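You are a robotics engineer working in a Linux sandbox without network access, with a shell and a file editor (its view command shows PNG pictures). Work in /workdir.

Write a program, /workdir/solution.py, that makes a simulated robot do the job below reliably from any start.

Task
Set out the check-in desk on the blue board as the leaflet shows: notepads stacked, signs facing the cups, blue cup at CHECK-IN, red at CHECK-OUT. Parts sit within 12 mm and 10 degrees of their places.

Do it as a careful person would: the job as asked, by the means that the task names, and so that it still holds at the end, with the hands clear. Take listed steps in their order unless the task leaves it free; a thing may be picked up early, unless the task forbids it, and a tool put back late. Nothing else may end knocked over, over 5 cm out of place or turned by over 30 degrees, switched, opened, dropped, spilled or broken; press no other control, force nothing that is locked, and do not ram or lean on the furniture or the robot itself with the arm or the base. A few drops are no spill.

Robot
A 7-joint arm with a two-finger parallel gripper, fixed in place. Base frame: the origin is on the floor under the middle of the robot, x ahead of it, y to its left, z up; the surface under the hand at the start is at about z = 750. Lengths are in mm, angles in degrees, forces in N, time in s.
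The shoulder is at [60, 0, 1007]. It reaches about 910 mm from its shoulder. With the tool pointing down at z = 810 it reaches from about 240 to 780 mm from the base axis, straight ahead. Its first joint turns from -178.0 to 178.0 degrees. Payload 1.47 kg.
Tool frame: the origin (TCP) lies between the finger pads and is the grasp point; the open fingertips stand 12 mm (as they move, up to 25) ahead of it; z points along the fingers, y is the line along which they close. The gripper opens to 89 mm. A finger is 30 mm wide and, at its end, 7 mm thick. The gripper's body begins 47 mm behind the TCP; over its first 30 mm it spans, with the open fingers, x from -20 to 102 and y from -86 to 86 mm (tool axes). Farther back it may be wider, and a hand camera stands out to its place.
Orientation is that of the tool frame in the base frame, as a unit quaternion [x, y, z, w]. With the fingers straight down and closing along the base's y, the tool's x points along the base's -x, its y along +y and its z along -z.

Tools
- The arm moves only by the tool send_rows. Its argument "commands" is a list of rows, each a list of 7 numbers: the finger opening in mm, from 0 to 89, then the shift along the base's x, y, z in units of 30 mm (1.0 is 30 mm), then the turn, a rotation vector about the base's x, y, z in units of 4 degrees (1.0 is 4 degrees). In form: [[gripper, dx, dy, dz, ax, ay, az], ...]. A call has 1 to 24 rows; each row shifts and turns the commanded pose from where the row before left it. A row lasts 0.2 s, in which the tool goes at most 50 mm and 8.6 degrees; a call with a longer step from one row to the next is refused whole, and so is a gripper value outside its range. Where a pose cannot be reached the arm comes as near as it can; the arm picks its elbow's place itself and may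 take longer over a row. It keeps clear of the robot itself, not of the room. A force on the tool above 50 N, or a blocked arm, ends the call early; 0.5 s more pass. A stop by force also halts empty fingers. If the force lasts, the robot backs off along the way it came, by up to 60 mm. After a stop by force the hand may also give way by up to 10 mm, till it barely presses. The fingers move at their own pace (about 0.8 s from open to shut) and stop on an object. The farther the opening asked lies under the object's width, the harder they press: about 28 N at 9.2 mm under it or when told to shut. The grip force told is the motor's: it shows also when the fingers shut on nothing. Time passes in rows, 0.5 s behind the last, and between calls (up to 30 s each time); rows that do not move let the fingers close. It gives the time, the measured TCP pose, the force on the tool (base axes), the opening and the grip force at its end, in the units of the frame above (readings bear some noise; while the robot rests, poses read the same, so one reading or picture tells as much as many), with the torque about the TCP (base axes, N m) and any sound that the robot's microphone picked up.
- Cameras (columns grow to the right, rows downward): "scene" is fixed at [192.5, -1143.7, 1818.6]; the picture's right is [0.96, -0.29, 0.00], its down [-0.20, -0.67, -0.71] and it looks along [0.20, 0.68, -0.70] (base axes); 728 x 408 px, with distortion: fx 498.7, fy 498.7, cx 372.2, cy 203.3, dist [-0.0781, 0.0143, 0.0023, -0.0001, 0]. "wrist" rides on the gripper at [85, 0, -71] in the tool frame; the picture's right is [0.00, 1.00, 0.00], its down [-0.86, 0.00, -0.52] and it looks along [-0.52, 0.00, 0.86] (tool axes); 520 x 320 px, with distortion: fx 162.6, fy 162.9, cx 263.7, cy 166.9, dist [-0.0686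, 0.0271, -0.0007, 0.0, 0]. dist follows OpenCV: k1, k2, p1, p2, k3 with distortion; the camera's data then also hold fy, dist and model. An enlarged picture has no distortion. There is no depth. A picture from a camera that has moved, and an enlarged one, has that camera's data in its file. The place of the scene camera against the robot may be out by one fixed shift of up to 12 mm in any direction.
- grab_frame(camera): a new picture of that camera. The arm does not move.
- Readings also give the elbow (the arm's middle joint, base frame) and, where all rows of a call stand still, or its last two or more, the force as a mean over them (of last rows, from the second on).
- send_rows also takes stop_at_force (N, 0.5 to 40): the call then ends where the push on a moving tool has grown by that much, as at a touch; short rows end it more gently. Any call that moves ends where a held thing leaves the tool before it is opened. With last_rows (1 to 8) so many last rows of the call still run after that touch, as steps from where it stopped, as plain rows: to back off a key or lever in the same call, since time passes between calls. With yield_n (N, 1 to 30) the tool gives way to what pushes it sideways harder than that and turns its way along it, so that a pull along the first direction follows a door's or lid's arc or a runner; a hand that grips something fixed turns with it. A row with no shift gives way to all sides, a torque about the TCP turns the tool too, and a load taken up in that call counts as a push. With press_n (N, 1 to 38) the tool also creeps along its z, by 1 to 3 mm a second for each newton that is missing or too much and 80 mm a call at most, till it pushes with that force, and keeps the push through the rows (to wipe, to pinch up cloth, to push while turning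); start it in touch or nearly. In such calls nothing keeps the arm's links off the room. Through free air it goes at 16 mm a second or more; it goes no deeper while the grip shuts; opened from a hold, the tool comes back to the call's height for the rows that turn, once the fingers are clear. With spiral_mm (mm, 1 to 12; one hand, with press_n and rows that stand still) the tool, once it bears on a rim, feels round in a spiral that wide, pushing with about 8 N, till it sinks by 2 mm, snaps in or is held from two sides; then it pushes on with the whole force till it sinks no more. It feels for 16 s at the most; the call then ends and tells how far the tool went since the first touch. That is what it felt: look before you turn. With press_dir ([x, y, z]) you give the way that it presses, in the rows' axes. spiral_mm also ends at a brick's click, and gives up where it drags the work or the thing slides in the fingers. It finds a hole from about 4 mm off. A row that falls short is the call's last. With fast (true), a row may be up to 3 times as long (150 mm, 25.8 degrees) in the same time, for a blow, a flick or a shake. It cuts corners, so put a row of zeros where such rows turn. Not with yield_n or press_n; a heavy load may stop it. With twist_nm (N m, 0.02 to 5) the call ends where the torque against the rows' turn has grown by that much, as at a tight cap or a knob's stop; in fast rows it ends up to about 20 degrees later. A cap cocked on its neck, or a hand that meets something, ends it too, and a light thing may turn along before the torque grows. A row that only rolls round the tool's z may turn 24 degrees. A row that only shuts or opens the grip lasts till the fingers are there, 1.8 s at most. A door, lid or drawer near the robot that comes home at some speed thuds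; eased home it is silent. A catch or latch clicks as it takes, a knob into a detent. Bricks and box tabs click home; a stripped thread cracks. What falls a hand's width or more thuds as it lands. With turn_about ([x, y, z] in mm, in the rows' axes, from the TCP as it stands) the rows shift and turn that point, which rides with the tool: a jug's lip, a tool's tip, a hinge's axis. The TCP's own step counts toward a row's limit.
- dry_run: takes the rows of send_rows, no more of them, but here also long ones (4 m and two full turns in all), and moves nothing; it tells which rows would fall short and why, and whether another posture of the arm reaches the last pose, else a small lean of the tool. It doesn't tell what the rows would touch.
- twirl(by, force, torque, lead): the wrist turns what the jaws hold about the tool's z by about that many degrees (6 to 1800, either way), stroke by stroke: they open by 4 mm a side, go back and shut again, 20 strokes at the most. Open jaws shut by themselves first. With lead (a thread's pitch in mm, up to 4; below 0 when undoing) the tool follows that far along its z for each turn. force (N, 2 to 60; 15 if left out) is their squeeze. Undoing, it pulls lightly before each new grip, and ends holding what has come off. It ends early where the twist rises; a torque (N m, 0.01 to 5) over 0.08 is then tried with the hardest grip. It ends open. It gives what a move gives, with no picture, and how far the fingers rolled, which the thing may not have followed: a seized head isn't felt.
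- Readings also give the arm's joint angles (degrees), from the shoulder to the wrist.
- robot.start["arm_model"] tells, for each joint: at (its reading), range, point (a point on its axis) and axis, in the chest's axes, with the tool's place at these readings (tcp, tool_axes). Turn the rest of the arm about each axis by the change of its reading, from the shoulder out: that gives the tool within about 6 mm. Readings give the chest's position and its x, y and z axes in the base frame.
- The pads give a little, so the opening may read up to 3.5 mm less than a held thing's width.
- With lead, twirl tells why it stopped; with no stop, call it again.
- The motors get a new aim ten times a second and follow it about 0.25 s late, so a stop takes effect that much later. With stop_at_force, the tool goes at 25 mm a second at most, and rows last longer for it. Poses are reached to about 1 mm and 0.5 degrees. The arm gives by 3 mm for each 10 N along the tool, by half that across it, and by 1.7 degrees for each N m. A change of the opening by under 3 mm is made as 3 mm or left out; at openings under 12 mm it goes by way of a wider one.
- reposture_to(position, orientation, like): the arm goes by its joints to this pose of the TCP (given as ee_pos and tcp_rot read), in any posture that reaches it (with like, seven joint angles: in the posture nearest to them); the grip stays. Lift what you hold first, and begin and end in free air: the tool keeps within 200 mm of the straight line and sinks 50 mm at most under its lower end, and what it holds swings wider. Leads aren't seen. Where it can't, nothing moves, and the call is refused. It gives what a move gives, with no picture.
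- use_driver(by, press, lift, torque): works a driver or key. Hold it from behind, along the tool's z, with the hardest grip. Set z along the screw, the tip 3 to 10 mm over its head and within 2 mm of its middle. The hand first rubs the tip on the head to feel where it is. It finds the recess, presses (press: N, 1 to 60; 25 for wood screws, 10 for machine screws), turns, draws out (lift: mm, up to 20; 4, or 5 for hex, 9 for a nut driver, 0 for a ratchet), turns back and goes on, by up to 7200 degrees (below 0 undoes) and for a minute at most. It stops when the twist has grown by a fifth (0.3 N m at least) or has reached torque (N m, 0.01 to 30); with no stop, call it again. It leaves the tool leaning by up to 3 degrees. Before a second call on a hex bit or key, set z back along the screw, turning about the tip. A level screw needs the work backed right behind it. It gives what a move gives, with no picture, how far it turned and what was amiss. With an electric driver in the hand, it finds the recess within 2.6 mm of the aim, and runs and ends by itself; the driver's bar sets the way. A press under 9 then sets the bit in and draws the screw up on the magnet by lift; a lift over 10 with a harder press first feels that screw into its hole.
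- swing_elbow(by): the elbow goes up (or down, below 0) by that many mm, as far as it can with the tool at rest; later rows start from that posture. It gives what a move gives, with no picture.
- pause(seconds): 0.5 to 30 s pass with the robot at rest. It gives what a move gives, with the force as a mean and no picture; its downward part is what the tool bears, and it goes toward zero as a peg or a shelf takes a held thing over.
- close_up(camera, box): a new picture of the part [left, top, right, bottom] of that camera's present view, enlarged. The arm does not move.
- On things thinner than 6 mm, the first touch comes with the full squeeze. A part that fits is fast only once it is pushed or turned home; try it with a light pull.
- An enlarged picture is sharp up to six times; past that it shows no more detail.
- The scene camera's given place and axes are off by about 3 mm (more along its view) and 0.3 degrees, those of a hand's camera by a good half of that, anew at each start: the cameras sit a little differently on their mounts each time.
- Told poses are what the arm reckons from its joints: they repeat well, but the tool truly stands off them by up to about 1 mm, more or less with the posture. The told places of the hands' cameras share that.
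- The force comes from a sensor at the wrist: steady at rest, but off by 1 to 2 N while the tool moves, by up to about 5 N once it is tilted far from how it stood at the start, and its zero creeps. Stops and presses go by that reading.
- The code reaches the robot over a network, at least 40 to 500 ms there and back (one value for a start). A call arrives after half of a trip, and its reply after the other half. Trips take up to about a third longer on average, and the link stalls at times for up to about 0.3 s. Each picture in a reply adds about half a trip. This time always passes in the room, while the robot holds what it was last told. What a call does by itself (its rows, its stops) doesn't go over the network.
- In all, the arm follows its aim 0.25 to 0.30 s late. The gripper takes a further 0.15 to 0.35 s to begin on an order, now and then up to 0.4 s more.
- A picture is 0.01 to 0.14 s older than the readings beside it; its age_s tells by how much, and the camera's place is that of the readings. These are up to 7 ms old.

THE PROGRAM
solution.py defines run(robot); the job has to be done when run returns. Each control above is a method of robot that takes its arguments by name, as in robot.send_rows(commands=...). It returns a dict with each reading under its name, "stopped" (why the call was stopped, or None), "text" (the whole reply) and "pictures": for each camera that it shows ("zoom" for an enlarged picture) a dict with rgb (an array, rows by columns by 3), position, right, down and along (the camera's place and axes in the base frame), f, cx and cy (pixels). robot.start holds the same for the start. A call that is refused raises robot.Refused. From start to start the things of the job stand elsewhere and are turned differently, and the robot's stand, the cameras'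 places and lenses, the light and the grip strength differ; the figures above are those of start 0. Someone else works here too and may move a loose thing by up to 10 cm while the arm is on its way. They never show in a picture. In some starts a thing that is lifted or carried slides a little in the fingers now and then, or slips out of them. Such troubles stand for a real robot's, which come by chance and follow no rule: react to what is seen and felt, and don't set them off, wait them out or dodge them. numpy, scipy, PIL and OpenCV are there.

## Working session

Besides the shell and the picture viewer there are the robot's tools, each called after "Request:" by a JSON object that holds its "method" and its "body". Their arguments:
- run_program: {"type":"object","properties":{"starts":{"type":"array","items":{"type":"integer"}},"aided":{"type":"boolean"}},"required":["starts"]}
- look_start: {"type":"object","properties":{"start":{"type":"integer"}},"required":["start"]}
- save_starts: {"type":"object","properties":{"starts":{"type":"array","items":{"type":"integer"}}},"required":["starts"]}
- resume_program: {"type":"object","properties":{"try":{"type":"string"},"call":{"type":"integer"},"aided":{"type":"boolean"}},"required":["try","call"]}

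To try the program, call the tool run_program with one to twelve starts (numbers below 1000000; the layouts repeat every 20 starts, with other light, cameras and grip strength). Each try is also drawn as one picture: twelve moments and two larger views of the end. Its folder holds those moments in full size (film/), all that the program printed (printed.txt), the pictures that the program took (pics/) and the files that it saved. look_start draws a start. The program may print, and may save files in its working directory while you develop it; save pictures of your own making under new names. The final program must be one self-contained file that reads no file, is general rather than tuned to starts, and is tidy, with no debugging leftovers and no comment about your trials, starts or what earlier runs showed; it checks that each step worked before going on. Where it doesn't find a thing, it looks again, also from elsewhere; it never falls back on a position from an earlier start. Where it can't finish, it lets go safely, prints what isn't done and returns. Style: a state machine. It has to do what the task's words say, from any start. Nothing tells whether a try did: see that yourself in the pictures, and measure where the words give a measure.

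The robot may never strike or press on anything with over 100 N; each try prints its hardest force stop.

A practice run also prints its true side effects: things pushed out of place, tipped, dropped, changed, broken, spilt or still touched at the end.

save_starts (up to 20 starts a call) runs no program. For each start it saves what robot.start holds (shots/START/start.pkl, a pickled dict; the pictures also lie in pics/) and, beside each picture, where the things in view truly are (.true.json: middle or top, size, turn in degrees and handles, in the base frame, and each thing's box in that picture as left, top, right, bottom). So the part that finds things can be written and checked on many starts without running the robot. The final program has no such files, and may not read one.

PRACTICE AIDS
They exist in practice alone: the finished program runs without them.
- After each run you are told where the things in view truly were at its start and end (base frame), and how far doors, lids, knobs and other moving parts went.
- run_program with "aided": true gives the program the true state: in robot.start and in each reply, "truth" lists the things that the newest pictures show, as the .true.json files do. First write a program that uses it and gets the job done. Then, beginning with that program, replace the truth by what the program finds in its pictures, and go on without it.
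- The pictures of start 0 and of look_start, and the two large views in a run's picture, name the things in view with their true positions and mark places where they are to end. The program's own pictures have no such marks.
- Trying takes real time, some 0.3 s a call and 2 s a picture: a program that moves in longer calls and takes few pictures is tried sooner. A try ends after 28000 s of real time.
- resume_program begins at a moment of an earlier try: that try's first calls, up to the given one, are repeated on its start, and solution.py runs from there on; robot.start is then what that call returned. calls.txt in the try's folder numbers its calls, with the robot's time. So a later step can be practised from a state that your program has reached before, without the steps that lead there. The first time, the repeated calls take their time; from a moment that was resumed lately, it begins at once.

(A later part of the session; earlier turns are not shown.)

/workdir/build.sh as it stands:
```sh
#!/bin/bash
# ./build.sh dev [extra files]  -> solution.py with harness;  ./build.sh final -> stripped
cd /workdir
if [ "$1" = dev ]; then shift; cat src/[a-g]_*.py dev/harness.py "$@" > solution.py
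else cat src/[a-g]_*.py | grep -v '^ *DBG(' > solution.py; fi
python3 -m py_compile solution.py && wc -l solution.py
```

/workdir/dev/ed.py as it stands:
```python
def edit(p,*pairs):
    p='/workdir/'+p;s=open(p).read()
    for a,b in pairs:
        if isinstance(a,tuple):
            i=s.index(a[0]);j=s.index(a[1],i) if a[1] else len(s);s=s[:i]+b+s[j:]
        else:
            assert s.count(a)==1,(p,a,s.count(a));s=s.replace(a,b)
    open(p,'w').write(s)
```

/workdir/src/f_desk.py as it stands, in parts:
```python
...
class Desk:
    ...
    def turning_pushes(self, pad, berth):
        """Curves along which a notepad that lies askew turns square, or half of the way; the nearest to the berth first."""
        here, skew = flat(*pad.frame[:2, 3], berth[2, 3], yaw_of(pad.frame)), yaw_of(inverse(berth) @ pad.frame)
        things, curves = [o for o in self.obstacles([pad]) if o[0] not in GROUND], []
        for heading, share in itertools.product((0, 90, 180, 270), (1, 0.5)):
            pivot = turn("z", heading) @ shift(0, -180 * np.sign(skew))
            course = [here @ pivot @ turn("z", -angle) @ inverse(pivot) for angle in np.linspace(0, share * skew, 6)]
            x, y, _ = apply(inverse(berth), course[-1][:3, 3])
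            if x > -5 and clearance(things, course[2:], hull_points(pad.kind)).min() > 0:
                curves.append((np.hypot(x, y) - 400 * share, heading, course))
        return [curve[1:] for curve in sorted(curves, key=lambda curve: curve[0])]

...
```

```bash
cd /workdir && cat src/g_job.py
```

```text
# --------------------------------------------------------------------------
# Taking pictures
# --------------------------------------------------------------------------

# Bearing and radius round the shoulder, height, lean and roll of the tool.
SURVEY = [(25, 290, 1010, 0, -135), (-40, 290, 1010, 0, 135), (-50, 400, 1060, 30, 0),
          (-8, 560, 1050, 15, 0), (-8, 400, 1070, 35, 0), (40, 400, 1060, 30, 0)]
SECOND_SURVEY = [(60, 380, 1100, 25, 0), (15, 490, 1080, 25, 0), (-30, 490, 1080, 25, 0),
                 (-70, 380, 1100, 25, 0), (-15, 270, 1060, 0, 135)]


class Eyes:
    def __init__(self, robot, arm):
        self.robot, self.arm = robot, arm
        self.cameras = {name: Camera(np.eye(4), np.ones(3, np.float32)) for name in MOUNT_PLAY}
        self.whole = {name: View(robot.start["pictures"][name], camera, []) for name, camera in self.cameras.items()}
        self.mount = inverse(arm.pose) @ self.whole["wrist"].told

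    def enlarged(self, name, low, high):
        picture = self.robot.close_up(camera=name, box=np.r_[low, high].tolist())["pictures"]["zoom"]
        bodies = [apply(self.arm.pose, body) for body in hand_bodies(self.arm.width)]
        if name == "scene":
            bodies += arm_bodies(self.arm.model, self.arm.joints)
        return View(picture, self.cameras[name], bodies)

    def view_of(self, name, points):
        """An enlarged picture that takes in the points."""
        whole = self.whole[name]
        frame = self.arm.pose @ self.mount if name == "wrist" else whole.told
        pixels = np.clip(whole.project(points, frame @ whole.camera.correction), 0, whole.size)
        low, high = pixels.min(0), pixels.max(0)
        half = np.clip(((high - low) / whole.size).max(), 1 / 6, 1) * whole.size / 2
        middle = np.clip((low + high) / 2, half, whole.size - half)
        return self.enlarged(name, middle - half, middle + half)

    def view_round(self, name, points, margin):
        """An enlarged picture of the points and of the desk round them."""
        return self.view_of(name, np.vstack([points + offset for offset in ring(margin, 0)[:-1:9]]))

    def close_look(self, look, frame):
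        return [self.view_round(name, apply(frame, np.vstack([piece.corners for piece in look])), 18) for name in self.cameras]

    def sweep(self):
        """What the hand's camera sees beyond the fingers, in three enlarged pictures."""
        size = self.whole["wrist"].size
        return [self.enlarged("wrist", size * (left, 0.08), size * (left + 0.54, 0.62)) for left in (0, 0.23, 0.46)]

    def overview(self):
        return self.view_of("scene", np.array(list(itertools.product((200, 820), (-680, 520), (TABLE, TABLE + 100)))))


# --------------------------------------------------------------------------
# The job
# --------------------------------------------------------------------------

MAX_TRIES, MAX_SEARCHES, MAX_TROUBLES = 12, 12, 30


class State(Enum):
    SURVEY, CHOOSE, SEARCH, APPROACH, TAKE, CARRY, SET_DOWN, PUSH, VERIFY, RECOVER, INSPECT, FINISH, END = range(13)


class Job:
    """Each state is the method of its name, and returns the next state."""

    def __init__(self, robot):
        self.robot = robot
        self.arm = Arm(robot)
        self.eyes = Eyes(robot, self.arm)
        self.planner = Planner(self.arm.model)
        self.desk = self.part = self.plan = None
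        self.holding = False
        self.inspected = False
        self.way_back = []     # frames that lead the empty hand out from among the parts
        self.troubles = 0

    def run(self):
        state = State.SURVEY
        while state is not State.END:
            DBG("STATE", state.name, self.part and self.part.name, self.arm.reading["time"])
            try:
                state = getattr(self, state.name.lower())()
            except (Trouble, self.robot.Refused) as trouble:
                print(f"{state.name.lower()}: {trouble}")
                self.troubles += 1
                state = State.RECOVER if self.troubles < MAX_TROUBLES else State.END if state is State.FINISH else State.FINISH
        self.report()

    # Moves

    def go(self, goal, step=25.0, swing=5.0, **guard):
        stopped = self.arm.move(goal, step, swing, **guard)
        if stopped or self.arm.misses(goal):
            raise Trouble(stopped or "a pose is out of reach")

    def rise(self, height):
        """Goes straight up till the hand is over the height, or as far as the arm reaches."""
        lowest = apply(self.arm.pose, hand_points(self.arm.width)[:, :3])[:, 2].min()
        for rise in np.arange(height - lowest, 0, -20):
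            goal = shift(0, 0, rise) @ self.arm.pose
            if self.arm.model.solve(goal, [self.arm.joints], 15)[1][0] < 2:
                return self.go(goal, 35)

    def route_to(self, goal, posture):
        obstacles = self.desk.obstacles() if self.desk else [("table", shift(-1000, 0, TABLE + 120))]
        return self.planner.route(self.arm.pose, self.arm.joints, goal, posture, hand_points(self.arm.opening), obstacles)

    def travel(self, goal, posture):
        """Takes the empty hand to a frame in a given posture."""
        arm, route = self.arm, self.route_to(goal, posture)
        if route is None:
            raise Trouble("there is no free way")
        rise, postures, _ = route
        if rise:
            self.go(shift(0, 0, rise) @ arm.pose, 40)
        for last in postures:
            for q in np.linspace(arm.joints, last, int(np.abs(last - arm.joints).max() / 60) + 2)[1:]:
                frames = arm.model.forward(np.linspace(arm.joints, q, 16)[1:])[0]
                try:
                    stopped = arm.reposture(frames[-1], q)
                except self.robot.Refused:
                    stopped = arm.follow(frames)
                if stopped:
                    raise Trouble(stopped)
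        self.go(goal, 30)

    def reach(self, goal):
        posture, _ = self.planner.best_posture([goal], self.desk.obstacles() if self.desk else [])
        if posture is None:
            raise Trouble("a pose is out of reach")
        self.travel(goal, posture)

    # Looking

    def look_from(self, viewpoints):
        self.rise(TABLE + 150)
        views = []
        for bearing, radius, height, lean, roll in viewpoints:
            self.reach(flat(*self.arm.model.shoulder[:2], height, bearing) @ shift(radius) @ leaning(0, lean, roll))
            views += self.eyes.sweep()
        return views + [self.eyes.overview()]

    def look_round(self, point):
        """Views of a spot from above and from three sides, as far as the arm gets there."""
        self.rise(TABLE + 150)
        point, views = np.r_[point[:2], TABLE + 30], []
        for side, leans in ((-70, (35, 20)), (0, (40, 25)), (70, (35, 20)), (0, (0, 12))):
            goals = [shift(*point) @ leaning(self.arm.model.bearing(point) + side / share, lean) @ shift(-35, 0, -240)
                     for share in (1, 2) for lean in leans]
            for goal in goals:
                posture, strain = self.planner.best_posture([goal], self.desk.obstacles())
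                gap = clearance(self.desk.obstacles() + ROBOT, goal, hand_points(self.arm.opening))[0]
                outside = np.linalg.norm((apply(goal, WRIST_IN_TOOL) - self.arm.model.shoulder)[:2]) > 190
                if strain < 30 and gap > 30 and outside and self.route_to(goal, posture):
                    self.travel(goal, posture)
                    views.append(self.eyes.view_round("wrist", point, 210))
                    break
        return views + [self.eyes.view_round("scene", point, 250)]

    def confirm(self, part, within=15.0):
        """Looks at the part from where the hand is, and tells whether it is about where it should be.

        Less will do where an earlier doubt about this very spot has proved groundless."""
        sighting = self.desk.sight(part, self.eyes.close_look(self.desk.look(part), part.frame), part.frame, 10)
        DBG("  confirm", part.name, sighting.frame, round(sighting.edges, 2), round(sighting.colours, 2), round(sighting.coverage, 2), np.round(part.offset(sighting.frame), 1))
        if sighting.score < CONVINCING / np.sqrt(1 + len(part.failures())) or part.offset(sighting.frame)[0] > within:
            return False
        self.desk.note(part, sighting.frame)
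        return True

    def grips(self):
        """Whether the readings tell of the planned part between the fingers; a soft cup may take a moment to settle."""
        low, high = self.plan.grasp.width
        for _ in range(3):
            self.arm.rest()
            if low < self.arm.width < high and self.arm.reading["gripper_force"] > 0.6:
                return True
        return False

    # States

    def survey(self):
        views = []
        for viewpoints in (SURVEY, SECOND_SURVEY):
            views += self.look_from(viewpoints)
            board = find_board(views, self.eyes.cameras)
            if board is not None:
                self.desk = Desk(board, find_edge(views, board))
                self.desk.find(views)
                return State.CHOOSE
        return State.FINISH

    def choose(self):
        desk = self.desk
        if any(not part.located and part.searches < MAX_SEARCHES for part in desk.parts):
            return State.SEARCH
        for part in desk.parts:
            if part.located and not desk.is_placed(part) and desk.has_base(part):
                part = desk.blocker(part) or part
                if part.tries < MAX_TRIES:
                    self.part, self.inspected = part, False
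                    part.tries += 1
                    return State.PUSH if desk.is_on_rack(part) else State.APPROACH
        return State.FINISH if self.inspected else State.INSPECT

    def search(self):
        """Looks round the spot where a part went missing, and at its neighbours; then over the whole desk."""
        desk, views = self.desk, []
        missing = [part for part in desk.parts if not part.located and part.searches < MAX_SEARCHES]
        for part in missing:
            part.searches += 1
        lost = self.part if self.part in missing else missing[0]
        if lost.frame is not None:
            views += self.look_round(lost.frame[:3, 3])
            neighbours = [part for part in desk.parts if part.located and not desk.is_covered(part)
                          and np.linalg.norm((part.frame - lost.frame)[:2, 3]) < 170]
            for part in neighbours:
                part.located = False
            missing += neighbours
            desk.find(views)
        for viewpoints, needed in ((SURVEY, CONVINCING), (SECOND_SURVEY, POSSIBLE)):
            if not all(part.located for part in missing):
                views += self.look_from(viewpoints)
                desk.find(views, needed)
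        for part in missing:
            part.searches += 0 if part.located else MAX_SEARCHES // 2
        return State.CHOOSE

    def approach(self):
        desk, part = self.desk, self.part
        self.plan = self.planner.next_move(desk, part)
        if self.plan is None and part.kind == "notepad":
            return State.PUSH
        if self.plan is None:
            part.tries += MAX_TRIES // 3
            raise Trouble(f"there is no way to take the {part.name}")
        self.arm.grip(self.plan.grasp.opening)
        self.travel(part.frame @ self.plan.grasp.way_in[0], self.plan.posture)
        if not self.confirm(part):
            raise Trouble(f"the {part.name} has moved")
        return State.TAKE

    def take(self):
        part, grasp = self.part, self.plan.grasp
        self.way_back = [part.frame @ grasp.way_in[0]]
        self.go(self.way_back[0])
        self.go(part.frame @ grasp.way_in[1], 10, stop_at_force=6)
        if not self.confirm(part, 5):
            raise Trouble(f"the {part.name} has moved")
        for T in grasp.way_in[1:]:
            self.way_back.insert(0, self.arm.pose)
            self.go(part.frame @ T, 4, 2)
        self.arm.grip(grasp.squeeze)
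        if not self.grips():
            raise Trouble(f"the fingers did not get the {part.name}")
        self.holding = part.taken = True
        self.desk.nested &= part is not self.desk.red
        return State.CARRY

    def carry(self):
        """Keeps the part low. A notepad may sag, so its way to the rack is felt, and taken higher after a touch."""
        desk, part, grasp = self.desk, self.part, self.plan.grasp
        self.way_back = []
        self.go(shift(0, 0, 15) @ self.arm.pose, 5)
        for gap in (12 if part is desk.red else 22, 70, 120):
            way = self.planner.lowest_carry(self.arm.pose, self.arm.joints, self.plan.goal @ grasp.landing, part.kind, grasp,
                                            desk.obstacles(desk.moving_with(part)), gap)
            if way is None:
                raise Trouble("there is no free way")
            felt = sum(np.linalg.norm((T - way[-1])[:2, 3]) < 200 for T in way[1:]) if part.kind == "notepad" else 0
            stopped = self.arm.follow(way[:len(way) - felt]) or felt and self.arm.follow(way[-felt:], stop_at_force=5)
            if not self.grips():
                raise Trouble(stopped or f"the {part.name} did not come along")
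            if not self.arm.misses(way[-1], 10 if stopped else 30):
                return State.SET_DOWN
        raise Trouble(stopped or "a pose is out of reach")

    def set_down(self):
        desk, part, grasp = self.desk, self.part, self.plan.grasp
        goal = self.plan.goal
        landing = goal @ grasp.landing
        if self.arm.pose[2, 3] > landing[2, 3] + 35:
            self.arm.move(shift(0, 0, 35) @ landing, 15)
        if not self.grips():
            raise Trouble(f"the {part.name} has slipped out")
        self.arm.move(shift(0, 0, -1) @ landing, 5, stop_at_force=3)
        if self.arm.misses(landing, 15 if part.kind == "cup" else 30):
            raise Trouble(f"the {part.name} touched down too early")
        self.arm.grip(grasp.release)
        self.holding = False
        desk.note(part, goal @ shift(-OVERHANG.get(part.name, 0)))
        self.way_back = [goal @ T for T in grasp.way_out]
        self.back_out(5 if part.kind == "notepad" else 15)
        return State.PUSH if part.kind == "notepad" else State.VERIFY

    def back_out(self, step):
        while self.way_back:
            self.go(self.way_back.pop(0), step, 2.5)

    def push(self):
        """Slides a notepad by its edge with both fingertips, which also squares it. After a jolt it goes on while the pad gives way."""
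        arm, pad, push = self.arm, self.part, self.planner.push(self.desk, self.part)
        hover, start, *course = push.way
        self.travel(hover, push.posture)
        arm.grip(push.opening)
        self.way_back = [hover]
        self.go(shift(0, 0, 25) @ start)
        self.go(start, 10, stop_at_force=5)
        for goal in course:
            last = hover
            while arm.move(goal, 4, 1, stop_at_force=4) and arm.misses(goal, 12) and arm.misses(last, 2):
                last = arm.pose
        unsure = pad.fallen or len(course) > 1 or arm.misses(course[-1], 12)
        self.desk.note(pad, shift(*(arm.pose - course[-1])[:2, 3]) @ push.goal)
        back = (push.way[-2] - push.way[-1])[:2, 3]
        self.way_back = [shift(*(15 * back / np.linalg.norm(back)), rise) @ arm.pose for rise in (0, 100)]
        self.back_out(20)
        if unsure:
            self.desk.doubt(pad)
        return State.CHOOSE if unsure else State.VERIFY

    def verify(self):
        self.plan = None
        if not self.confirm(self.part):
            self.desk.doubt(self.part)
        return State.CHOOSE

    def recover(self):
        if self.desk is None:
            return State.SURVEY
        if self.plan:
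            self.part.failed += ((self.part.frame, self.part.frame @ self.plan.grasp.hold),)
        if self.holding:
            self.let_go()
        elif self.way_back and self.plan:
            self.arm.grip(self.plan.grasp.opening)
        self.plan = None
        if self.part:
            self.desk.doubt(self.part)
        self.back_out(10)
        return State.CHOOSE

    def let_go(self):
        """Ends a carry that has failed: notes where the part fell, or puts it back."""
        part, grasp = self.part, self.plan.grasp
        self.holding = False
        if self.grips():
            origin = part.frame @ grasp.way_in[-1]
            self.arm.move(shift(0, 0, 25) @ self.arm.pose, 10)
            way = self.planner.carry(self.arm.pose, origin, load_points(part.kind, grasp), self.desk.obstacles(self.desk.moving_with(part)))
            if way is not None and not self.arm.follow(way):
                self.arm.move(shift(0, 0, -1) @ origin, 5, stop_at_force=3)
                self.way_back = [part.frame @ T for T in grasp.way_in[-2::-1]]
            else:
                self.arm.move(shift(0, 0, TABLE - self.arm.pose[2, 3]) @ self.arm.pose, 5, stop_at_force=3)
        if not self.way_back:
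            fallen = self.arm.pose @ inverse(grasp.hold)
            self.desk.note(part, flat(*fallen[:2, 3], self.desk.levels(part.kind, fallen[:3, 3]).min(), yaw_of(fallen)))
        self.arm.grip(grasp.opening)

    def inspect(self):
        self.part = None
        views = self.look_from(SURVEY[::-1])
        for part in [part for part in self.desk.parts if not self.desk.is_covered(part)]:
            part.located = False
        self.desk.find(views)
        self.inspected = True
        return State.CHOOSE

    def finish(self):
        if self.holding:
            self.let_go()
        self.back_out(10)
        self.rise(TABLE + 200)
        return State.END

    def report(self):
        if self.desk is None:
            print("Nothing is done: the board was not found.")
            return
        undone = [part.name for part in self.desk.parts if not self.desk.is_placed(part, 3.5)]
        print("Not in place: " + ", ".join(undone) + "." if undone else "The desk is set out.")


def run(robot):
    Job(robot).run()
```

```bash
cd /workdir && cat dev/drop.py dev/drop_p.py dev/drop_3.py dev/harness.py; cat dev/sum.py; cat dev/pl.sh; ls runs | tail; cp -r src old/src_1545
```

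```text
# ---- practice only: let parts go during their first carry ----
DROP=dict(done=set(),left=None)
def PREPARE(job):
    rng=DROP['rng']=np.random.default_rng(int(job.robot.start['pictures']['scene']['rgb'].sum())%100000)
    DROP['names']=CHOOSE_DROPS(rng)
def SABOTAGE(robot,kw):
    job=H['job'];part=job.part
    if not H['state'].startswith('CARRY') or part.name not in DROP['names'] or part.fallen or np.linalg.norm((part.frame-job.plan.goal)[:2,3])<150: return None
    rows=kw['commands']
    if DROP['left'] is None:
        if len(rows)<6 or max(abs(r[1])+abs(r[2]) for r in rows)<0.01: return None
        DROP['left']=int(DROP['rng'].uniform(0.1,0.9)*H['waylen'])
    if DROP['left']>=len(rows)-1 and len(rows)==24: DROP['left']=max(DROP['left']-24,0);return None
    k=min(DROP['left'],len(rows)-2);DROP['left']=None;DROP['names'].remove(part.name)
    w=min(89,job.arm.width+(14 if part.kind!='notepad' else 40))
    k=min(k,19);rows=[r if i<k else [w]+r[1:] for i,r in enumerate(rows[:k+3])]
    out=robot.send_rows(commands=rows+[[w,0,0,0,0,0,0]]*2)
    if part.kind in('notepad','sign'):
        a=Rotation.from_quat(out['tcp_rot']).as_matrix()[:,2]*-0.7
        out=robot.send_rows(commands=[[w,*a.tolist(),0,0,0]]*2)
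        if part.kind=='notepad': out=robot.send_rows(commands=[[w,a[0]*1.5,a[1]*1.5,0.3,0,0,0]]*2)
    robot.pause(seconds=2)
    tr=[t for c in('wrist','scene') for t in robot.grab_frame(camera=c).get('truth',[]) if t['name']==TNAME[part.name] or(part.name=='blue cup' and t['name']=='red paper cup')]
    out=dict(robot.send_rows(commands=[[job.arm.opening,0,0,0,0,0,0]]*4))
    print('DROPPED',part.name,out['ee_pos'],{str((t['name'][:3],t['centre'],t['tilt'],t['foot_top_z'])) for t in tr if np.linalg.norm(np.subtract(t['centre'],out['ee_pos'])[:2])<300})
    out['stopped']='let go on purpose';return out
_lc=Planner.lowest_carry
def _lc2(*a):
    w=_lc(*a);H['waylen']=len(w) if w else 0;return w
Planner.lowest_carry=_lc2
def CHOOSE_DROPS(rng): return ['lower notepad','upper notepad']
_choose=Job.choose
def _choose2(job):
    s=_choose(job)
    if s is State.APPROACH and job.part.kind not in('pot','eraser','notepad'):
        return State.FINISH
    return s
Job.choose=_choose2
def CHOOSE_DROPS(rng): return list(rng.choice([n for n,k,_ in LEAFLET if k!='notepad'],3,replace=False))


# ---- development harness (never in the final file) ----
import pickle,traceback,time as _time
np.set_printoptions(suppress=True,linewidth=220)
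TNAME={'pen pot':'mesh pen pot','eraser':'whiteboard eraser','lower notepad':'yellow notepad','upper notepad':'yellow notepad','CHECK-IN sign':'check-in sign','CHECK-OUT sign':'check-out sign','CHECK-IN holder':'cup holder','CHECK-OUT holder':'cup holder','blue cup':'blue paper cup','red cup':'red paper cup','hand gel':'hand gel'}
H=dict(truth=[],log=[],job=None,state='X x')
def true_error(name,T):
    c=[t for ts in H['truth'][-20:][::-1] for t in ts if t['name']==TNAME[name]]
    if not c: return ''
    newest=[t for ts in H['truth'][-2:] for t in ts if t['name']==TNAME[name]]
    c=newest if newest and (name[-3:] not in('pad','der') or len({str(t['centre']) for t in newest})>1) else c
    t=min(c,key=lambda t:np.linalg.norm(np.r_[t['centre'][:2],t['foot_top_z'][0]]-T[:3,3]))
    yaw=0 if name[-3:] in('pot','der','cup','gel') else wrap(yaw_of(T)-t['yaw']-90*(name!='eraser'))
    return f"ERR {np.r_[T[:3,3]-np.r_[t['centre'][:2],t['foot_top_z'][0]],yaw].round(1)}"+(f" tilt {t['tilt']}" if t['tilt'] else '')
def DBG(*a):
    if a[0]=='STATE':
        H['state']=f'{a[1]} {a[2]}';j=H['job']
        if j.desk and a[1] in('SEARCH','APPROACH'):
            with open('desks.pkl','ab') as f: pickle.dump(dict(tag=H['state'],n=H.get('n'),nested=j.desk.nested,fixtures=j.desk.fixtures,parts=[dict(p.__dict__) for p in j.desk.parts],q=j.arm.joints,tool=j.arm.pose),f)
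    if a[0]=='  confirm': a=a[:2]+(a[2][:3,3].round(1),)+a[3:]+(H['state'].split()[0],true_error(a[1],a[2]))
    if a[0]=='  found?' and a[3]: a=a+(true_error(a[1],flat(*a[3][0],a[3][1])),)
    print(' '.join(str(x) for x in a).replace('np.float64','').replace('array',''))
def keep(e):
    with open('stream.pkl','ab') as f: pickle.dump(e,f)
class Proxy:
    def __init__(s,r): s.r=r;s.start=r.start;s.Refused=r.Refused
    def __getattr__(s,k):
        def f(**kw):
            out=(k=='send_rows' and 'SABOTAGE' in globals() and SABOTAGE(s.r,kw)) or getattr(s.r,k)(**kw)
            if k=='close_up':
                a=H['job'].arm;H['truth']=H['truth'][-30:]+[out.get('truth',[])];H['n']=H.get('n',0)+1
                keep(dict(tag=H['state'],pic=out['pictures']['zoom'],truth=out.get('truth',[]),tool=a.pose,q=a.joints,width=a.width,time=a.reading['time'],cam=kw['camera']))
            return out
        return f
def run(robot):
    t0=_time.process_time();job=H['job']=Job(Proxy(robot))
    if 'PREPARE' in globals(): PREPARE(job)
    try: job.run()
    except Exception: print(traceback.format_exc())
    pickle.dump(dict(board=job.desk and job.desk.board,cams={k:(c.correction,c.white) for k,c in job.eyes.cameras.items()}),open('log.pkl','wb'))
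    print('cpu',round(_time.process_time()-t0),'pictures',H.get('n'),'time',job.arm.reading['time'],'MB',__import__('resource').getrusage(0).ru_maxrss//1000)
    print(' '*2600)
"""python3 sum.py 013 : one line per try"""
import sys,glob,re
def short(s): return s.replace('CHECK-','').replace('the ','').replace('there is ','')
for d in sorted(glob.glob(f'/workdir/runs/{sys.argv[1]}_*'),key=lambda d:int(d.split('start')[1])):
    t=open(d+'/printed.txt').read().splitlines();ev=[];cur=''
    for l in t:
        if l.startswith('STATE'):
            cur=' '.join(l.split()[2:-1])
            if l.split()[1]=='SEARCH' and ev and (ev[-1].startswith('S:') or ':' not in ev[-1]): ev.append('S:'+cur)
            elif l.split()[1]=='SEARCH' and not ev: ev.append('S:'+cur)
        elif l.startswith('DROPPED'): ev.append('D: '+l[8:l.index('[')]+','.join(sorted(set(re.findall(r'\], (\d+), \[',l)))))
        elif l.startswith('cpu'): ev.append(re.sub('pictures.*time','t',l))
        elif not l.startswith(' ') and not l.startswith('stopped') and 'on purpose' not in l: ev.append((f'[{cur}] ' if 'stopped' in l else '')+re.sub(r'; the commanded.*|stopped in row \d+: ','',l)[:110])
    print(d.split('start')[-1],short(' | '.join(ev)))
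#!/bin/bash
# pl.sh run : notepad log after the first drop
awk '/^DROPPED/{p=1} p' /workdir/runs/$1/printed.txt | grep -E '^(DROPPED|  push|  confirm|  found\? .*notepad|  plan|[a-z_]+:|stopped|STATE (TAKE|CARRY|SET))' | sed 's/; the commanded pose[^[]*/ /; s/  */ /g; s/notepad/pad/g' | cut -c1-170
033_start168
033_start169
034_start161
034_start164
034_start167
034_start169
034_start170
034_start172
034_start173
034_start180
```

```bash
cd /workdir && python3 - <<'E'
import sys; sys.path.insert(0,'dev')
from ed import edit
edit('src/f_desk.py',("if x > -5 and","if x > -20 and"))
E
./build.sh dev dev/drop.py dev/drop_p.py
```

```text
2147 solution.py
```

Request:
{"method": "run_program", "body": {"starts": [161,164,167,169,172,173,180,174], "aided": true}}

```text
start 161: the program ran to its end; ended at 673 s after 396 calls; force stops 0; side effects: none; picture: runs/035_start161/film.png
truly, at the start (base frame, mm): mesh pen pot middle [538.0, -431.0, 800.0], turned -98.0 degrees; whiteboard eraser middle [530.0, 308.0, 769.0], turned -10.0 degrees; yellow notepad middle [330.0, 396.0, 792.0], turned -87.0 degrees; yellow notepad middle [335.0, -475.0, 792.0], turned -108.0 degrees; hand gel middle [691.0, -204.0, 802.0], turned -81.0 degrees; check-in sign middle [724.0, -413.0, 770.0], turned 178.0 degrees; check-out sign middle [725.0, 311.0, 770.0], turned 6.0 degrees; cup holder middle [721.0, 44.0, 765.0], turned -74.0 degrees; blue paper cup middle [723.0, 179.0, 790.0], turned -71.0 degrees; cup holder middle [714.0, -127.0, 765.0], turned -87.0 degrees; red paper cup middle [723.0, 179.0, 798.0], turned -71.0 degrees; left notepad cover middle [330.0, 395.0, 795.0], turned to -0.0 degrees (shut 0.0, open 182.0)
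truly, at the end (base frame, mm): mesh pen pot middle [559.0, 150.0, 806.0], turned -40.0 degrees; whiteboard eraser middle [561.0, -251.0, 775.0], turned 0.0 degrees; yellow notepad middle [542.0, -53.0, 782.0], turned -90.0 degrees; yellow notepad middle [542.0, -53.0, 788.0], turned -90.0 degrees; hand gel middle [691.0, -204.0, 802.0], turned -81.0 degrees; check-in sign middle [724.0, -413.0, 770.0], turned 178.0 degrees; check-out sign middle [725.0, 311.0, 770.0], turned 6.0 degrees; cup holder middle [721.0, 44.0, 765.0], turned -74.0 degrees; blue paper cup middle [723.0, 179.0, 790.0], turned -71.0 degrees; cup holder middle [714.0, -127.0, 765.0], turned -87.0 degrees; red paper cup middle [723.0, 179.0, 798.0], turned -71.0 degrees; right notepad cover middle [542.0, -54.0, 791.0], turned to -0.0 degrees (shut 0.0, open 182.0); desk board middle [445.0, -50.0, 773.0], turned -90.0 degrees; left notepad cover middle [542.0, -54.0, 785.0], turned to -0.0 degrees (shut 0.0, open 182.0)
truly, parts that move: left notepad cover turns from 0 (shut) to 182 (open) degrees: -0 at the start, -0 to 0.3 on the way, -0 at the end; right notepad cover turns from 0 (shut) to 182 (open) degrees: -0 at the start, -0 to -0 on the way, -0 at the end; check-in sign face turns from -55 (shut) to 60 (open) degrees: -0.9 at the start, -0.9 to -0.9 on the way, -0.9 at the end; check-out sign face turns from -55 (shut) to 60 (open) degrees: -0.9 at the start, -0.9 to -0.9 on the way, -0.9 at the end

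start 164: the program ran to its end; ended at 607 s after 403 calls; force stops 0; side effects: none; picture: runs/035_start164/film.png
truly, at the start (base frame, mm): mesh pen pot middle [500.0, -442.0, 800.0], turned -91.0 degrees; whiteboard eraser middle [534.0, 281.0, 769.0], turned -9.0 degrees; yellow notepad middle [321.0, 322.0, 792.0], turned -80.0 degrees; yellow notepad middle [334.0, -516.0, 792.0], turned -85.0 degrees; hand gel middle [710.0, -273.0, 802.0], turned -77.0 degrees; check-in sign middle [710.0, -464.0, 770.0], turned -165.0 degrees; check-out sign middle [743.0, 235.0, 770.0], turned -2.0 degrees; cup holder middle [715.0, -4.0, 765.0], turned -126.0 degrees; blue paper cup middle [719.0, 101.0, 790.0], turned -81.0 degrees; cup holder middle [743.0, -175.0, 765.0], turned -99.0 degrees; red paper cup middle [719.0, 101.0, 798.0], turned -81.0 degrees; desk board middle [445.0, -100.0, 773.0], turned -90.0 degrees; left notepad cover middle [321.0, 321.0, 795.0], turned to -0.0 degrees (shut 0.0, open 182.0)
truly, at the end (base frame, mm): mesh pen pot middle [561.0, 100.0, 806.0], turned -34.0 degrees; whiteboard eraser middle [561.0, -299.0, 775.0], turned 0.0 degrees; yellow notepad middle [543.0, -102.0, 788.0], turned -90.0 degrees; yellow notepad middle [543.0, -101.0, 782.0], turned -90.0 degrees; hand gel middle [710.0, -273.0, 802.0], turned -77.0 degrees; check-in sign middle [710.0, -464.0, 770.0], turned -165.0 degrees; cup holder middle [715.0, -4.0, 765.0], turned -126.0 degrees; blue paper cup middle [719.0, 101.0, 790.0], turned -81.0 degrees; cup holder middle [743.0, -175.0, 765.0], turned -99.0 degrees; red paper cup middle [719.0, 101.0, 798.0], turned -81.0 degrees; left notepad cover middle [543.0, -103.0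, 791.0], turned to -0.0 degrees (shut 0.0, open 182.0); desk board middle [445.0, -100.0, 773.0], turned -90.0 degrees; right notepad cover middle [543.0, -102.0, 785.0], turned to -0.0 degrees (shut 0.0, open 182.0)
truly, parts that move: left notepad cover turns from 0 (shut) to 182 (open) degrees: -0 at the start, -0 to -0 on the way, -0 at the end; right notepad cover turns from 0 (shut) to 182 (open) degrees: -0 at the start, -0 to -0 on the way, -0 at the end; check-out sign face turns from -55 (shut) to 60 (open) degrees: -0.9 at the start, -0.9 to -0.9 on the way, -0.9 at the end; check-in sign face turns from -55 (shut) to 60 (open) degrees: -0.9 at the start, -0.9 to -0.9 on the way, -0.9 at the end

start 167: the program ran to its end; ended at 844 s after 445 calls; force stops 0; side effects: notepad is still touched; notepad cover is still touched; picture: runs/035_start167/film.png
truly, at the start (base frame, mm): mesh pen pot middle [525.0, -460.0, 800.0], turned -90.0 degrees; whiteboard eraser middle [522.0, 280.0, 769.0], turned -9.0 degrees; yellow notepad middle [338.0, 297.0, 792.0], turned -90.0 degrees; yellow notepad middle [337.0, -525.0, 792.0], turned -113.0 degrees; hand gel middle [740.0, -256.0, 802.0], turned -109.0 degrees; check-in sign middle [703.0, -451.0, 770.0], turned -169.0 degrees; check-out sign middle [731.0, 262.0, 770.0], turned 5.0 degrees; cup holder middle [737.0, -34.0, 765.0], turned -89.0 degrees; blue paper cup middle [727.0, 90.0, 790.0], turned -88.0 degrees; cup holder middle [716.0, -154.0, 765.0], turned -92.0 degrees; red paper cup middle [727.0, 90.0, 798.0], turned -88.0 degrees; desk board middle [445.0, -100.0, 773.0], turned -90.0 degrees; left notepad cover middle [338.0, 296.0, 795.0], turned to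 -0.0 degrees (shut 0.0, open 182.0); notepad rest middle [338.0, 297.0, 770.0], turned -90.0 degrees; check-out sign face middle [733.0, 244.0, 793.0], turned to -0.9 degrees (shut -55.0, open 60.0); sign rest middle [731.0, 262.0, 760.0], turned -176.0 degrees
truly, at the end (base frame, mm): mesh pen pot middle [558.0, 99.0, 806.0], turned -35.0 degrees; whiteboard eraser middle [559.0, -301.0, 775.0], turned 0.0 degrees; yellow notepad middle [206.0, -81.0, 754.0], turned -108.0 degrees; yellow notepad middle [542.0, -99.0, 782.0], turned -90.0 degrees; hand gel middle [740.0, -256.0, 802.0], turned -109.0 degrees; check-in sign middle [703.0, -451.0, 770.0], turned -169.0 degrees; check-out sign middle [731.0, 262.0, 770.0], turned 5.0 degrees; cup holder middle [737.0, -34.0, 765.0], turned -89.0 degrees; blue paper cup middle [727.0, 90.0, 790.0], turned -88.0 degrees; cup holder middle [716.0, -154.0, 765.0], turned -92.0 degrees; red paper cup middle [727.0, 90.0, 798.0], turned -88.0 degrees; left notepad cover middle [206.0, -82.0, 757.0], turned to -0.0 degrees (shut 0.0, open 182.0)
truly, parts that move: left notepad cover turns from 0 (shut) to 182 (open) degrees: -0 at the start, -0 to -0 on the way, -0 at the end; check-out sign face turns from -55 (shut) to 60 (open) degrees: -0.9 at the start, -0.9 to -0.9 on the way, -0.9 at the end; right notepad cover turns from 0 (shut) to 182 (open) degrees: -0 at the start, -0 to -0 on the way, -0 at the end; check-in sign face turns from -55 (shut) to 60 (open) degrees: -0.9 at the start, -0.9 to -0.9 on the way, -0.9 at the end

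start 169: the program ran to its end; ended at 1021 s after 425 calls; force stops 0; side effects: none; picture: runs/035_start169/film.png
truly, at the start (base frame, mm): mesh pen pot middle [535.0, -443.0, 800.0], turned -91.0 degrees; whiteboard eraser middle [531.0, 278.0, 769.0], turned -6.0 degrees; yellow notepad middle [335.0, 323.0, 792.0], turned -82.0 degrees; yellow notepad middle [324.0, -528.0, 792.0], turned -81.0 degrees; hand gel middle [700.0, -295.0, 802.0], turned -107.0 degrees; check-in sign middle [712.0, -463.0, 770.0], turned 161.0 degrees; check-out sign middle [738.0, 222.0, 770.0], turned 1.0 degrees; cup holder middle [713.0, -19.0, 765.0], turned -73.0 degrees; blue paper cup middle [714.0, 111.0, 790.0], turned -96.0 degrees; cup holder middle [717.0, -170.0, 765.0], turned -87.0 degrees; red paper cup middle [714.0, 111.0, 798.0], turned -96.0 degrees; desk board middle [445.0, -100.0, 773.0], turned -90.0 degrees; right notepad cover middle [324.0, -529.0, 795.0], turned to -0.0 degrees (shut 0.0, open 182.0)
truly, at the end (base frame, mm): mesh pen pot middle [559.0, 101.0, 806.0], turned -31.0 degrees; whiteboard eraser middle [560.0, -300.0, 775.0], turned 0.0 degrees; yellow notepad middle [279.0, -35.0, 758.0], turned -144.0 degrees; yellow notepad middle [542.0, -100.0, 782.0], turned -90.0 degrees; hand gel middle [700.0, -295.0, 802.0], turned -107.0 degrees; check-in sign middle [712.0, -463.0, 770.0], turned 161.0 degrees; check-out sign middle [738.0, 222.0, 770.0], turned 1.0 degrees; cup holder middle [713.0, -19.0, 765.0], turned -73.0 degrees; blue paper cup middle [714.0, 111.0, 790.0], turned -96.0 degrees; cup holder middle [717.0, -170.0, 765.0], turned -87.0 degrees; red paper cup middle [714.0, 111.0, 798.0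], turned -96.0 degrees; left notepad cover middle [278.0, -35.0, 761.0], turned to -0.0 degrees (shut 0.0, open 182.0); desk board middle [445.0, -100.0, 773.0], turned -90.0 degrees; right notepad cover middle [542.0, -101.0, 785.0], turned to -0.0 degrees (shut 0.0, open 182.0); notepad rest middle [324.0, -528.0, 770.0], turned -81.0 degrees
truly, parts that move: right notepad cover turns from 0 (shut) to 182 (open) degrees: -0 at the start, -0 to -0 on the way, -0 at the end; left notepad cover turns from 0 (shut) to 182 (open) degrees: -0 at the start, -0 to -0 on the way, -0 at the end; check-out sign face turns from -55 (shut) to 60 (open) degrees: -0.9 at the start, -0.9 to -0.9 on the way, -0.9 at the end; check-in sign face turns from -55 (shut) to 60 (open) degrees: -0.9 at the start, -0.9 to -0.9 on the way, -0.9 at the end

start 172: the program ran to its end; ended at 681 s after 351 calls; force stops 0; side effects: none; picture: runs/035_start172/film.png
truly, at the start (base frame, mm): mesh pen pot middle [497.0, -548.0, 800.0], turned -91.0 degrees; whiteboard eraser middle [523.0, 154.0, 769.0], turned 11.0 degrees; yellow notepad middle [340.0, 229.0, 792.0], turned -87.0 degrees; yellow notepad middle [342.0, -604.0, 792.0], turned -88.0 degrees; hand gel middle [738.0, -390.0, 802.0], turned -68.0 degrees; check-in sign middle [717.0, -565.0, 770.0], turned -176.0 degrees; check-out sign middle [718.0, 153.0, 770.0], turned -3.0 degrees; cup holder middle [728.0, -147.0, 765.0], turned -110.0 degrees; blue paper cup middle [735.0, -26.0, 790.0], turned -96.0 degrees; cup holder middle [740.0, -255.0, 765.0], turned -109.0 degrees; red paper cup middle [735.0, -26.0, 798.0], turned -96.0 degrees; desk board middle [445.0, -200.0, 773.0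], turned -90.0 degrees
truly, at the end (base frame, mm): mesh pen pot middle [561.0, 0.0, 806.0], turned -39.0 degrees; whiteboard eraser middle [560.0, -401.0, 775.0], turned 0.0 degrees; yellow notepad middle [542.0, -199.0, 782.0], turned -90.0 degrees; yellow notepad middle [542.0, -200.0, 788.0], turned -90.0 degrees; hand gel middle [738.0, -390.0, 802.0], turned -68.0 degrees; check-in sign middle [717.0, -565.0, 770.0], turned -176.0 degrees; check-out sign middle [718.0, 153.0, 770.0], turned -3.0 degrees; cup holder middle [728.0, -147.0, 765.0], turned -110.0 degrees; blue paper cup middle [735.0, -26.0, 790.0], turned -96.0 degrees; cup holder middle [740.0, -255.0, 765.0], turned -109.0 degrees; red paper cup middle [735.0, -26.0, 798.0], turned -96.0 degrees; right notepad cover middle [542.0, -201.0, 791.0], turned to -0.0 degrees (shut 0.0, open 182.0); desk board middle [445.0, -200.0, 773.0], turned -90.0 degrees; left notepad cover middle [542.0, -199.0, 785.0], turned to -0.0 degrees (shut 0.0, open 182.0)
truly, parts that move: check-out sign face turns from -55 (shut) to 60 (open) degrees: -0.9 at the start, -0.9 to -0.9 on the way, -0.9 at the end; left notepad cover turns from 0 (shut) to 182 (open) degrees: -0 at the start, -0 to -0 on the way, -0 at the end; right notepad cover turns from 0 (shut) to 182 (open) degrees: -0 at the start, -0 to -0 on the way, -0 at the end; check-in sign face turns from -55 (shut) to 60 (open) degrees: -0.9 at the start, -0.9 to -0.9 on the way, -0.9 at the end

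start 173: the program ran to its end; ended at 940 s after 626 calls; force stops 0; side effects: none; picture: runs/035_start173/film.png
truly, at the start (base frame, mm): mesh pen pot middle [509.0, -480.0, 800.0], turned -94.0 degrees; whiteboard eraser middle [528.0, 272.0, 769.0], turned -12.0 degrees; yellow notepad middle [327.0, 309.0, 792.0], turned -79.0 degrees; yellow notepad middle [340.0, -535.0, 792.0], turned -89.0 degrees; hand gel middle [722.0, -284.0, 802.0], turned -84.0 degrees; check-in sign middle [711.0, -464.0, 770.0], turned 156.0 degrees; check-out sign middle [732.0, 240.0, 770.0], turned 7.0 degrees; cup holder middle [714.0, -56.0, 765.0], turned -84.0 degrees; blue paper cup middle [711.0, 103.0, 790.0], turned -88.0 degrees; cup holder middle [705.0, -179.0, 765.0], turned -68.0 degrees; red paper cup middle [711.0, 103.0, 798.0], turned -88.0 degrees; desk board middle [445.0, -100.0, 773.0], turned -90.0 degrees
truly, at the end (base frame, mm): mesh pen pot middle [558.0, 99.0, 806.0], turned -72.0 degrees; whiteboard eraser middle [560.0, -300.0, 775.0], turned 0.0 degrees; yellow notepad middle [530.0, -93.0, 782.0], turned -84.0 degrees; yellow notepad middle [344.0, -252.0, 758.0], turned -64.0 degrees; hand gel middle [722.0, -284.0, 802.0], turned -84.0 degrees; check-in sign middle [711.0, -464.0, 770.0], turned 156.0 degrees; check-out sign middle [732.0, 240.0, 770.0], turned 7.0 degrees; cup holder middle [714.0, -56.0, 765.0], turned -84.0 degrees; blue paper cup middle [711.0, 103.0, 790.0], turned -88.0 degrees; cup holder middle [705.0, -179.0, 765.0], turned -68.0 degrees; red paper cup middle [711.0, 103.0, 798.0], turned -88.0 degrees; right notepad cover middle [344.0, -253.0, 761.0], turned to -0.0 degrees (shut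 0.0, open 182.0); desk board middle [445.0, -100.0, 773.0], turned -90.0 degrees; left notepad cover middle [530.0, -94.0, 785.0], turned to -0.0 degrees (shut 0.0, open 182.0); notepad rest middle [340.0, -535.0, 770.0], turned -89.0 degrees
truly, parts that move: left notepad cover turns from 0 (shut) to 182 (open) degrees: -0 at the start, -0 to -0 on the way, -0 at the end; right notepad cover turns from 0 (shut) to 182 (open) degrees: -0 at the start, -0 to -0 on the way, -0 at the end; check-out sign face turns from -55 (shut) to 60 (open) degrees: -0.9 at the start, -0.9 to -0.9 on the way, -0.9 at the end; check-in sign face turns from -55 (shut) to 60 (open) degrees: -0.9 at the start, -0.9 to -0.9 on the way, -0.9 at the end

start 180: the program ran to its end; ended at 867 s after 503 calls; force stops 0; side effects: notepad is still touched; picture: runs/035_start180/film.png
truly, at the start (base frame, mm): mesh pen pot middle [509.0, -446.0, 800.0], turned -98.0 degrees; whiteboard eraser middle [535.0, 257.0, 769.0], turned -2.0 degrees; yellow notepad middle [321.0, 317.0, 792.0], turned -95.0 degrees; yellow notepad middle [335.0, -530.0, 792.0], turned -93.0 degrees; hand gel middle [714.0, -262.0, 802.0], turned -98.0 degrees; check-in sign middle [737.0, -454.0, 770.0], turned -163.0 degrees; check-out sign middle [729.0, 240.0, 770.0], turned -4.0 degrees; cup holder middle [708.0, -15.0, 765.0], turned -86.0 degrees; blue paper cup middle [706.0, 123.0, 790.0], turned -89.0 degrees; cup holder middle [692.0, -160.0, 765.0], turned -92.0 degrees; red paper cup middle [706.0, 123.0, 798.0], turned -89.0 degrees; right notepad cover middle [335.0, -531.0, 795.0], turned to -0.0 degrees (shut 0.0, open 182.0); desk board middle [445.0, -100.0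, 773.0], turned -90.0 degrees
truly, at the end (base frame, mm): mesh pen pot middle [559.0, 98.0, 806.0], turned -41.0 degrees; whiteboard eraser middle [561.0, -300.0, 775.0], turned 0.0 degrees; yellow notepad middle [205.0, -84.0, 754.0], turned -108.0 degrees; yellow notepad middle [542.0, -99.0, 782.0], turned -90.0 degrees; hand gel middle [714.0, -262.0, 802.0], turned -98.0 degrees; check-in sign middle [737.0, -454.0, 770.0], turned -163.0 degrees; check-out sign middle [729.0, 240.0, 770.0], turned -4.0 degrees; cup holder middle [708.0, -15.0, 765.0], turned -86.0 degrees; blue paper cup middle [706.0, 123.0, 790.0], turned -89.0 degrees; cup holder middle [692.0, -160.0, 765.0], turned -92.0 degrees; red paper cup middle [706.0, 123.0, 798.0], turned -89.0 degrees; left notepad cover middle [204.0, -84.0, 757.0], turned to -0.0 degrees (shut 0.0, open 182.0)
truly, parts that move: right notepad cover turns from 0 (shut) to 182 (open) degrees: -0 at the start, -0 to -0 on the way, -0 at the end; left notepad cover turns from 0 (shut) to 182 (open) degrees: -0 at the start, -0 to -0 on the way, -0 at the end; check-out sign face turns from -55 (shut) to 60 (open) degrees: -0.9 at the start, -0.9 to -0.9 on the way, -0.9 at the end; check-in sign face turns from -55 (shut) to 60 (open) degrees: -0.9 at the start, -0.9 to -0.9 on the way, -0.9 at the end

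start 174: the program ran to its end; ended at 837 s after 423 calls; force stops 0; side effects: none; picture: runs/035_start174/film.png
truly, at the start (base frame, mm): mesh pen pot middle [553.0, -374.0, 800.0], turned -102.0 degrees; whiteboard eraser middle [513.0, 380.0, 769.0], turned 0.0 degrees; yellow notepad middle [357.0, -417.0, 792.0], turned -92.0 degrees; hand gel middle [729.0, -179.0, 802.0], turned -64.0 degrees; check-in sign middle [736.0, -361.0, 770.0], turned 163.0 degrees; check-out sign middle [716.0, 338.0, 770.0], turned -3.0 degrees; cup holder middle [711.0, 82.0, 765.0], turned -106.0 degrees; blue paper cup middle [714.0, 179.0, 790.0], turned -71.0 degrees; cup holder middle [721.0, -52.0, 765.0], turned -107.0 degrees; red paper cup middle [714.0, 179.0, 798.0], turned -71.0 degrees; left notepad cover middle [323.0, 400.0, 795.0], turned to -0.0 degrees (shut 0.0, open 182.0)
truly, at the end (base frame, mm): mesh pen pot middle [561.0, 202.0, 806.0], turned -41.0 degrees; whiteboard eraser middle [560.0, -200.0, 775.0], turned 0.0 degrees; yellow notepad middle [542.0, 1.0, 782.0], turned -90.0 degrees; yellow notepad middle [542.0, 1.0, 788.0], turned -90.0 degrees; hand gel middle [729.0, -179.0, 802.0], turned -64.0 degrees; check-in sign middle [736.0, -361.0, 770.0], turned 163.0 degrees; check-out sign middle [716.0, 338.0, 770.0], turned -3.0 degrees; cup holder middle [711.0, 82.0, 765.0], turned -106.0 degrees; blue paper cup middle [714.0, 179.0, 790.0], turned -71.0 degrees; cup holder middle [721.0, -52.0, 765.0], turned -107.0 degrees; red paper cup middle [714.0, 179.0, 798.0], turned -71.0 degrees; right notepad cover middle [542.0, 0.0, 791.0], turned to -0.0 degrees (shut 0.0, open 182.0); desk board middle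 [445.0, 0.0, 773.0], turned -90.0 degrees; left notepad cover middle [542.0, 1.0, 785.0], turned to -0.0 degrees (shut 0.0, open 182.0)
truly, parts that move: left notepad cover turns from 0 (shut) to 182 (open) degrees: -0 at the start, -0 to -0 on the way, -0 at the end; right notepad cover turns from 0 (shut) to 182 (open) degrees: -0 at the start, -0 to 0.4 on the way, -0 at the end; check-in sign face turns from -55 (shut) to 60 (open) degrees: -0.9 at the start, -0.9 to -0.9 on the way, -0.9 at the end; check-out sign face turns from -55 (shut) to 60 (open) degrees: -0.9 at the start, -0.9 to -0.9 on the way, -0.9 at the end
```

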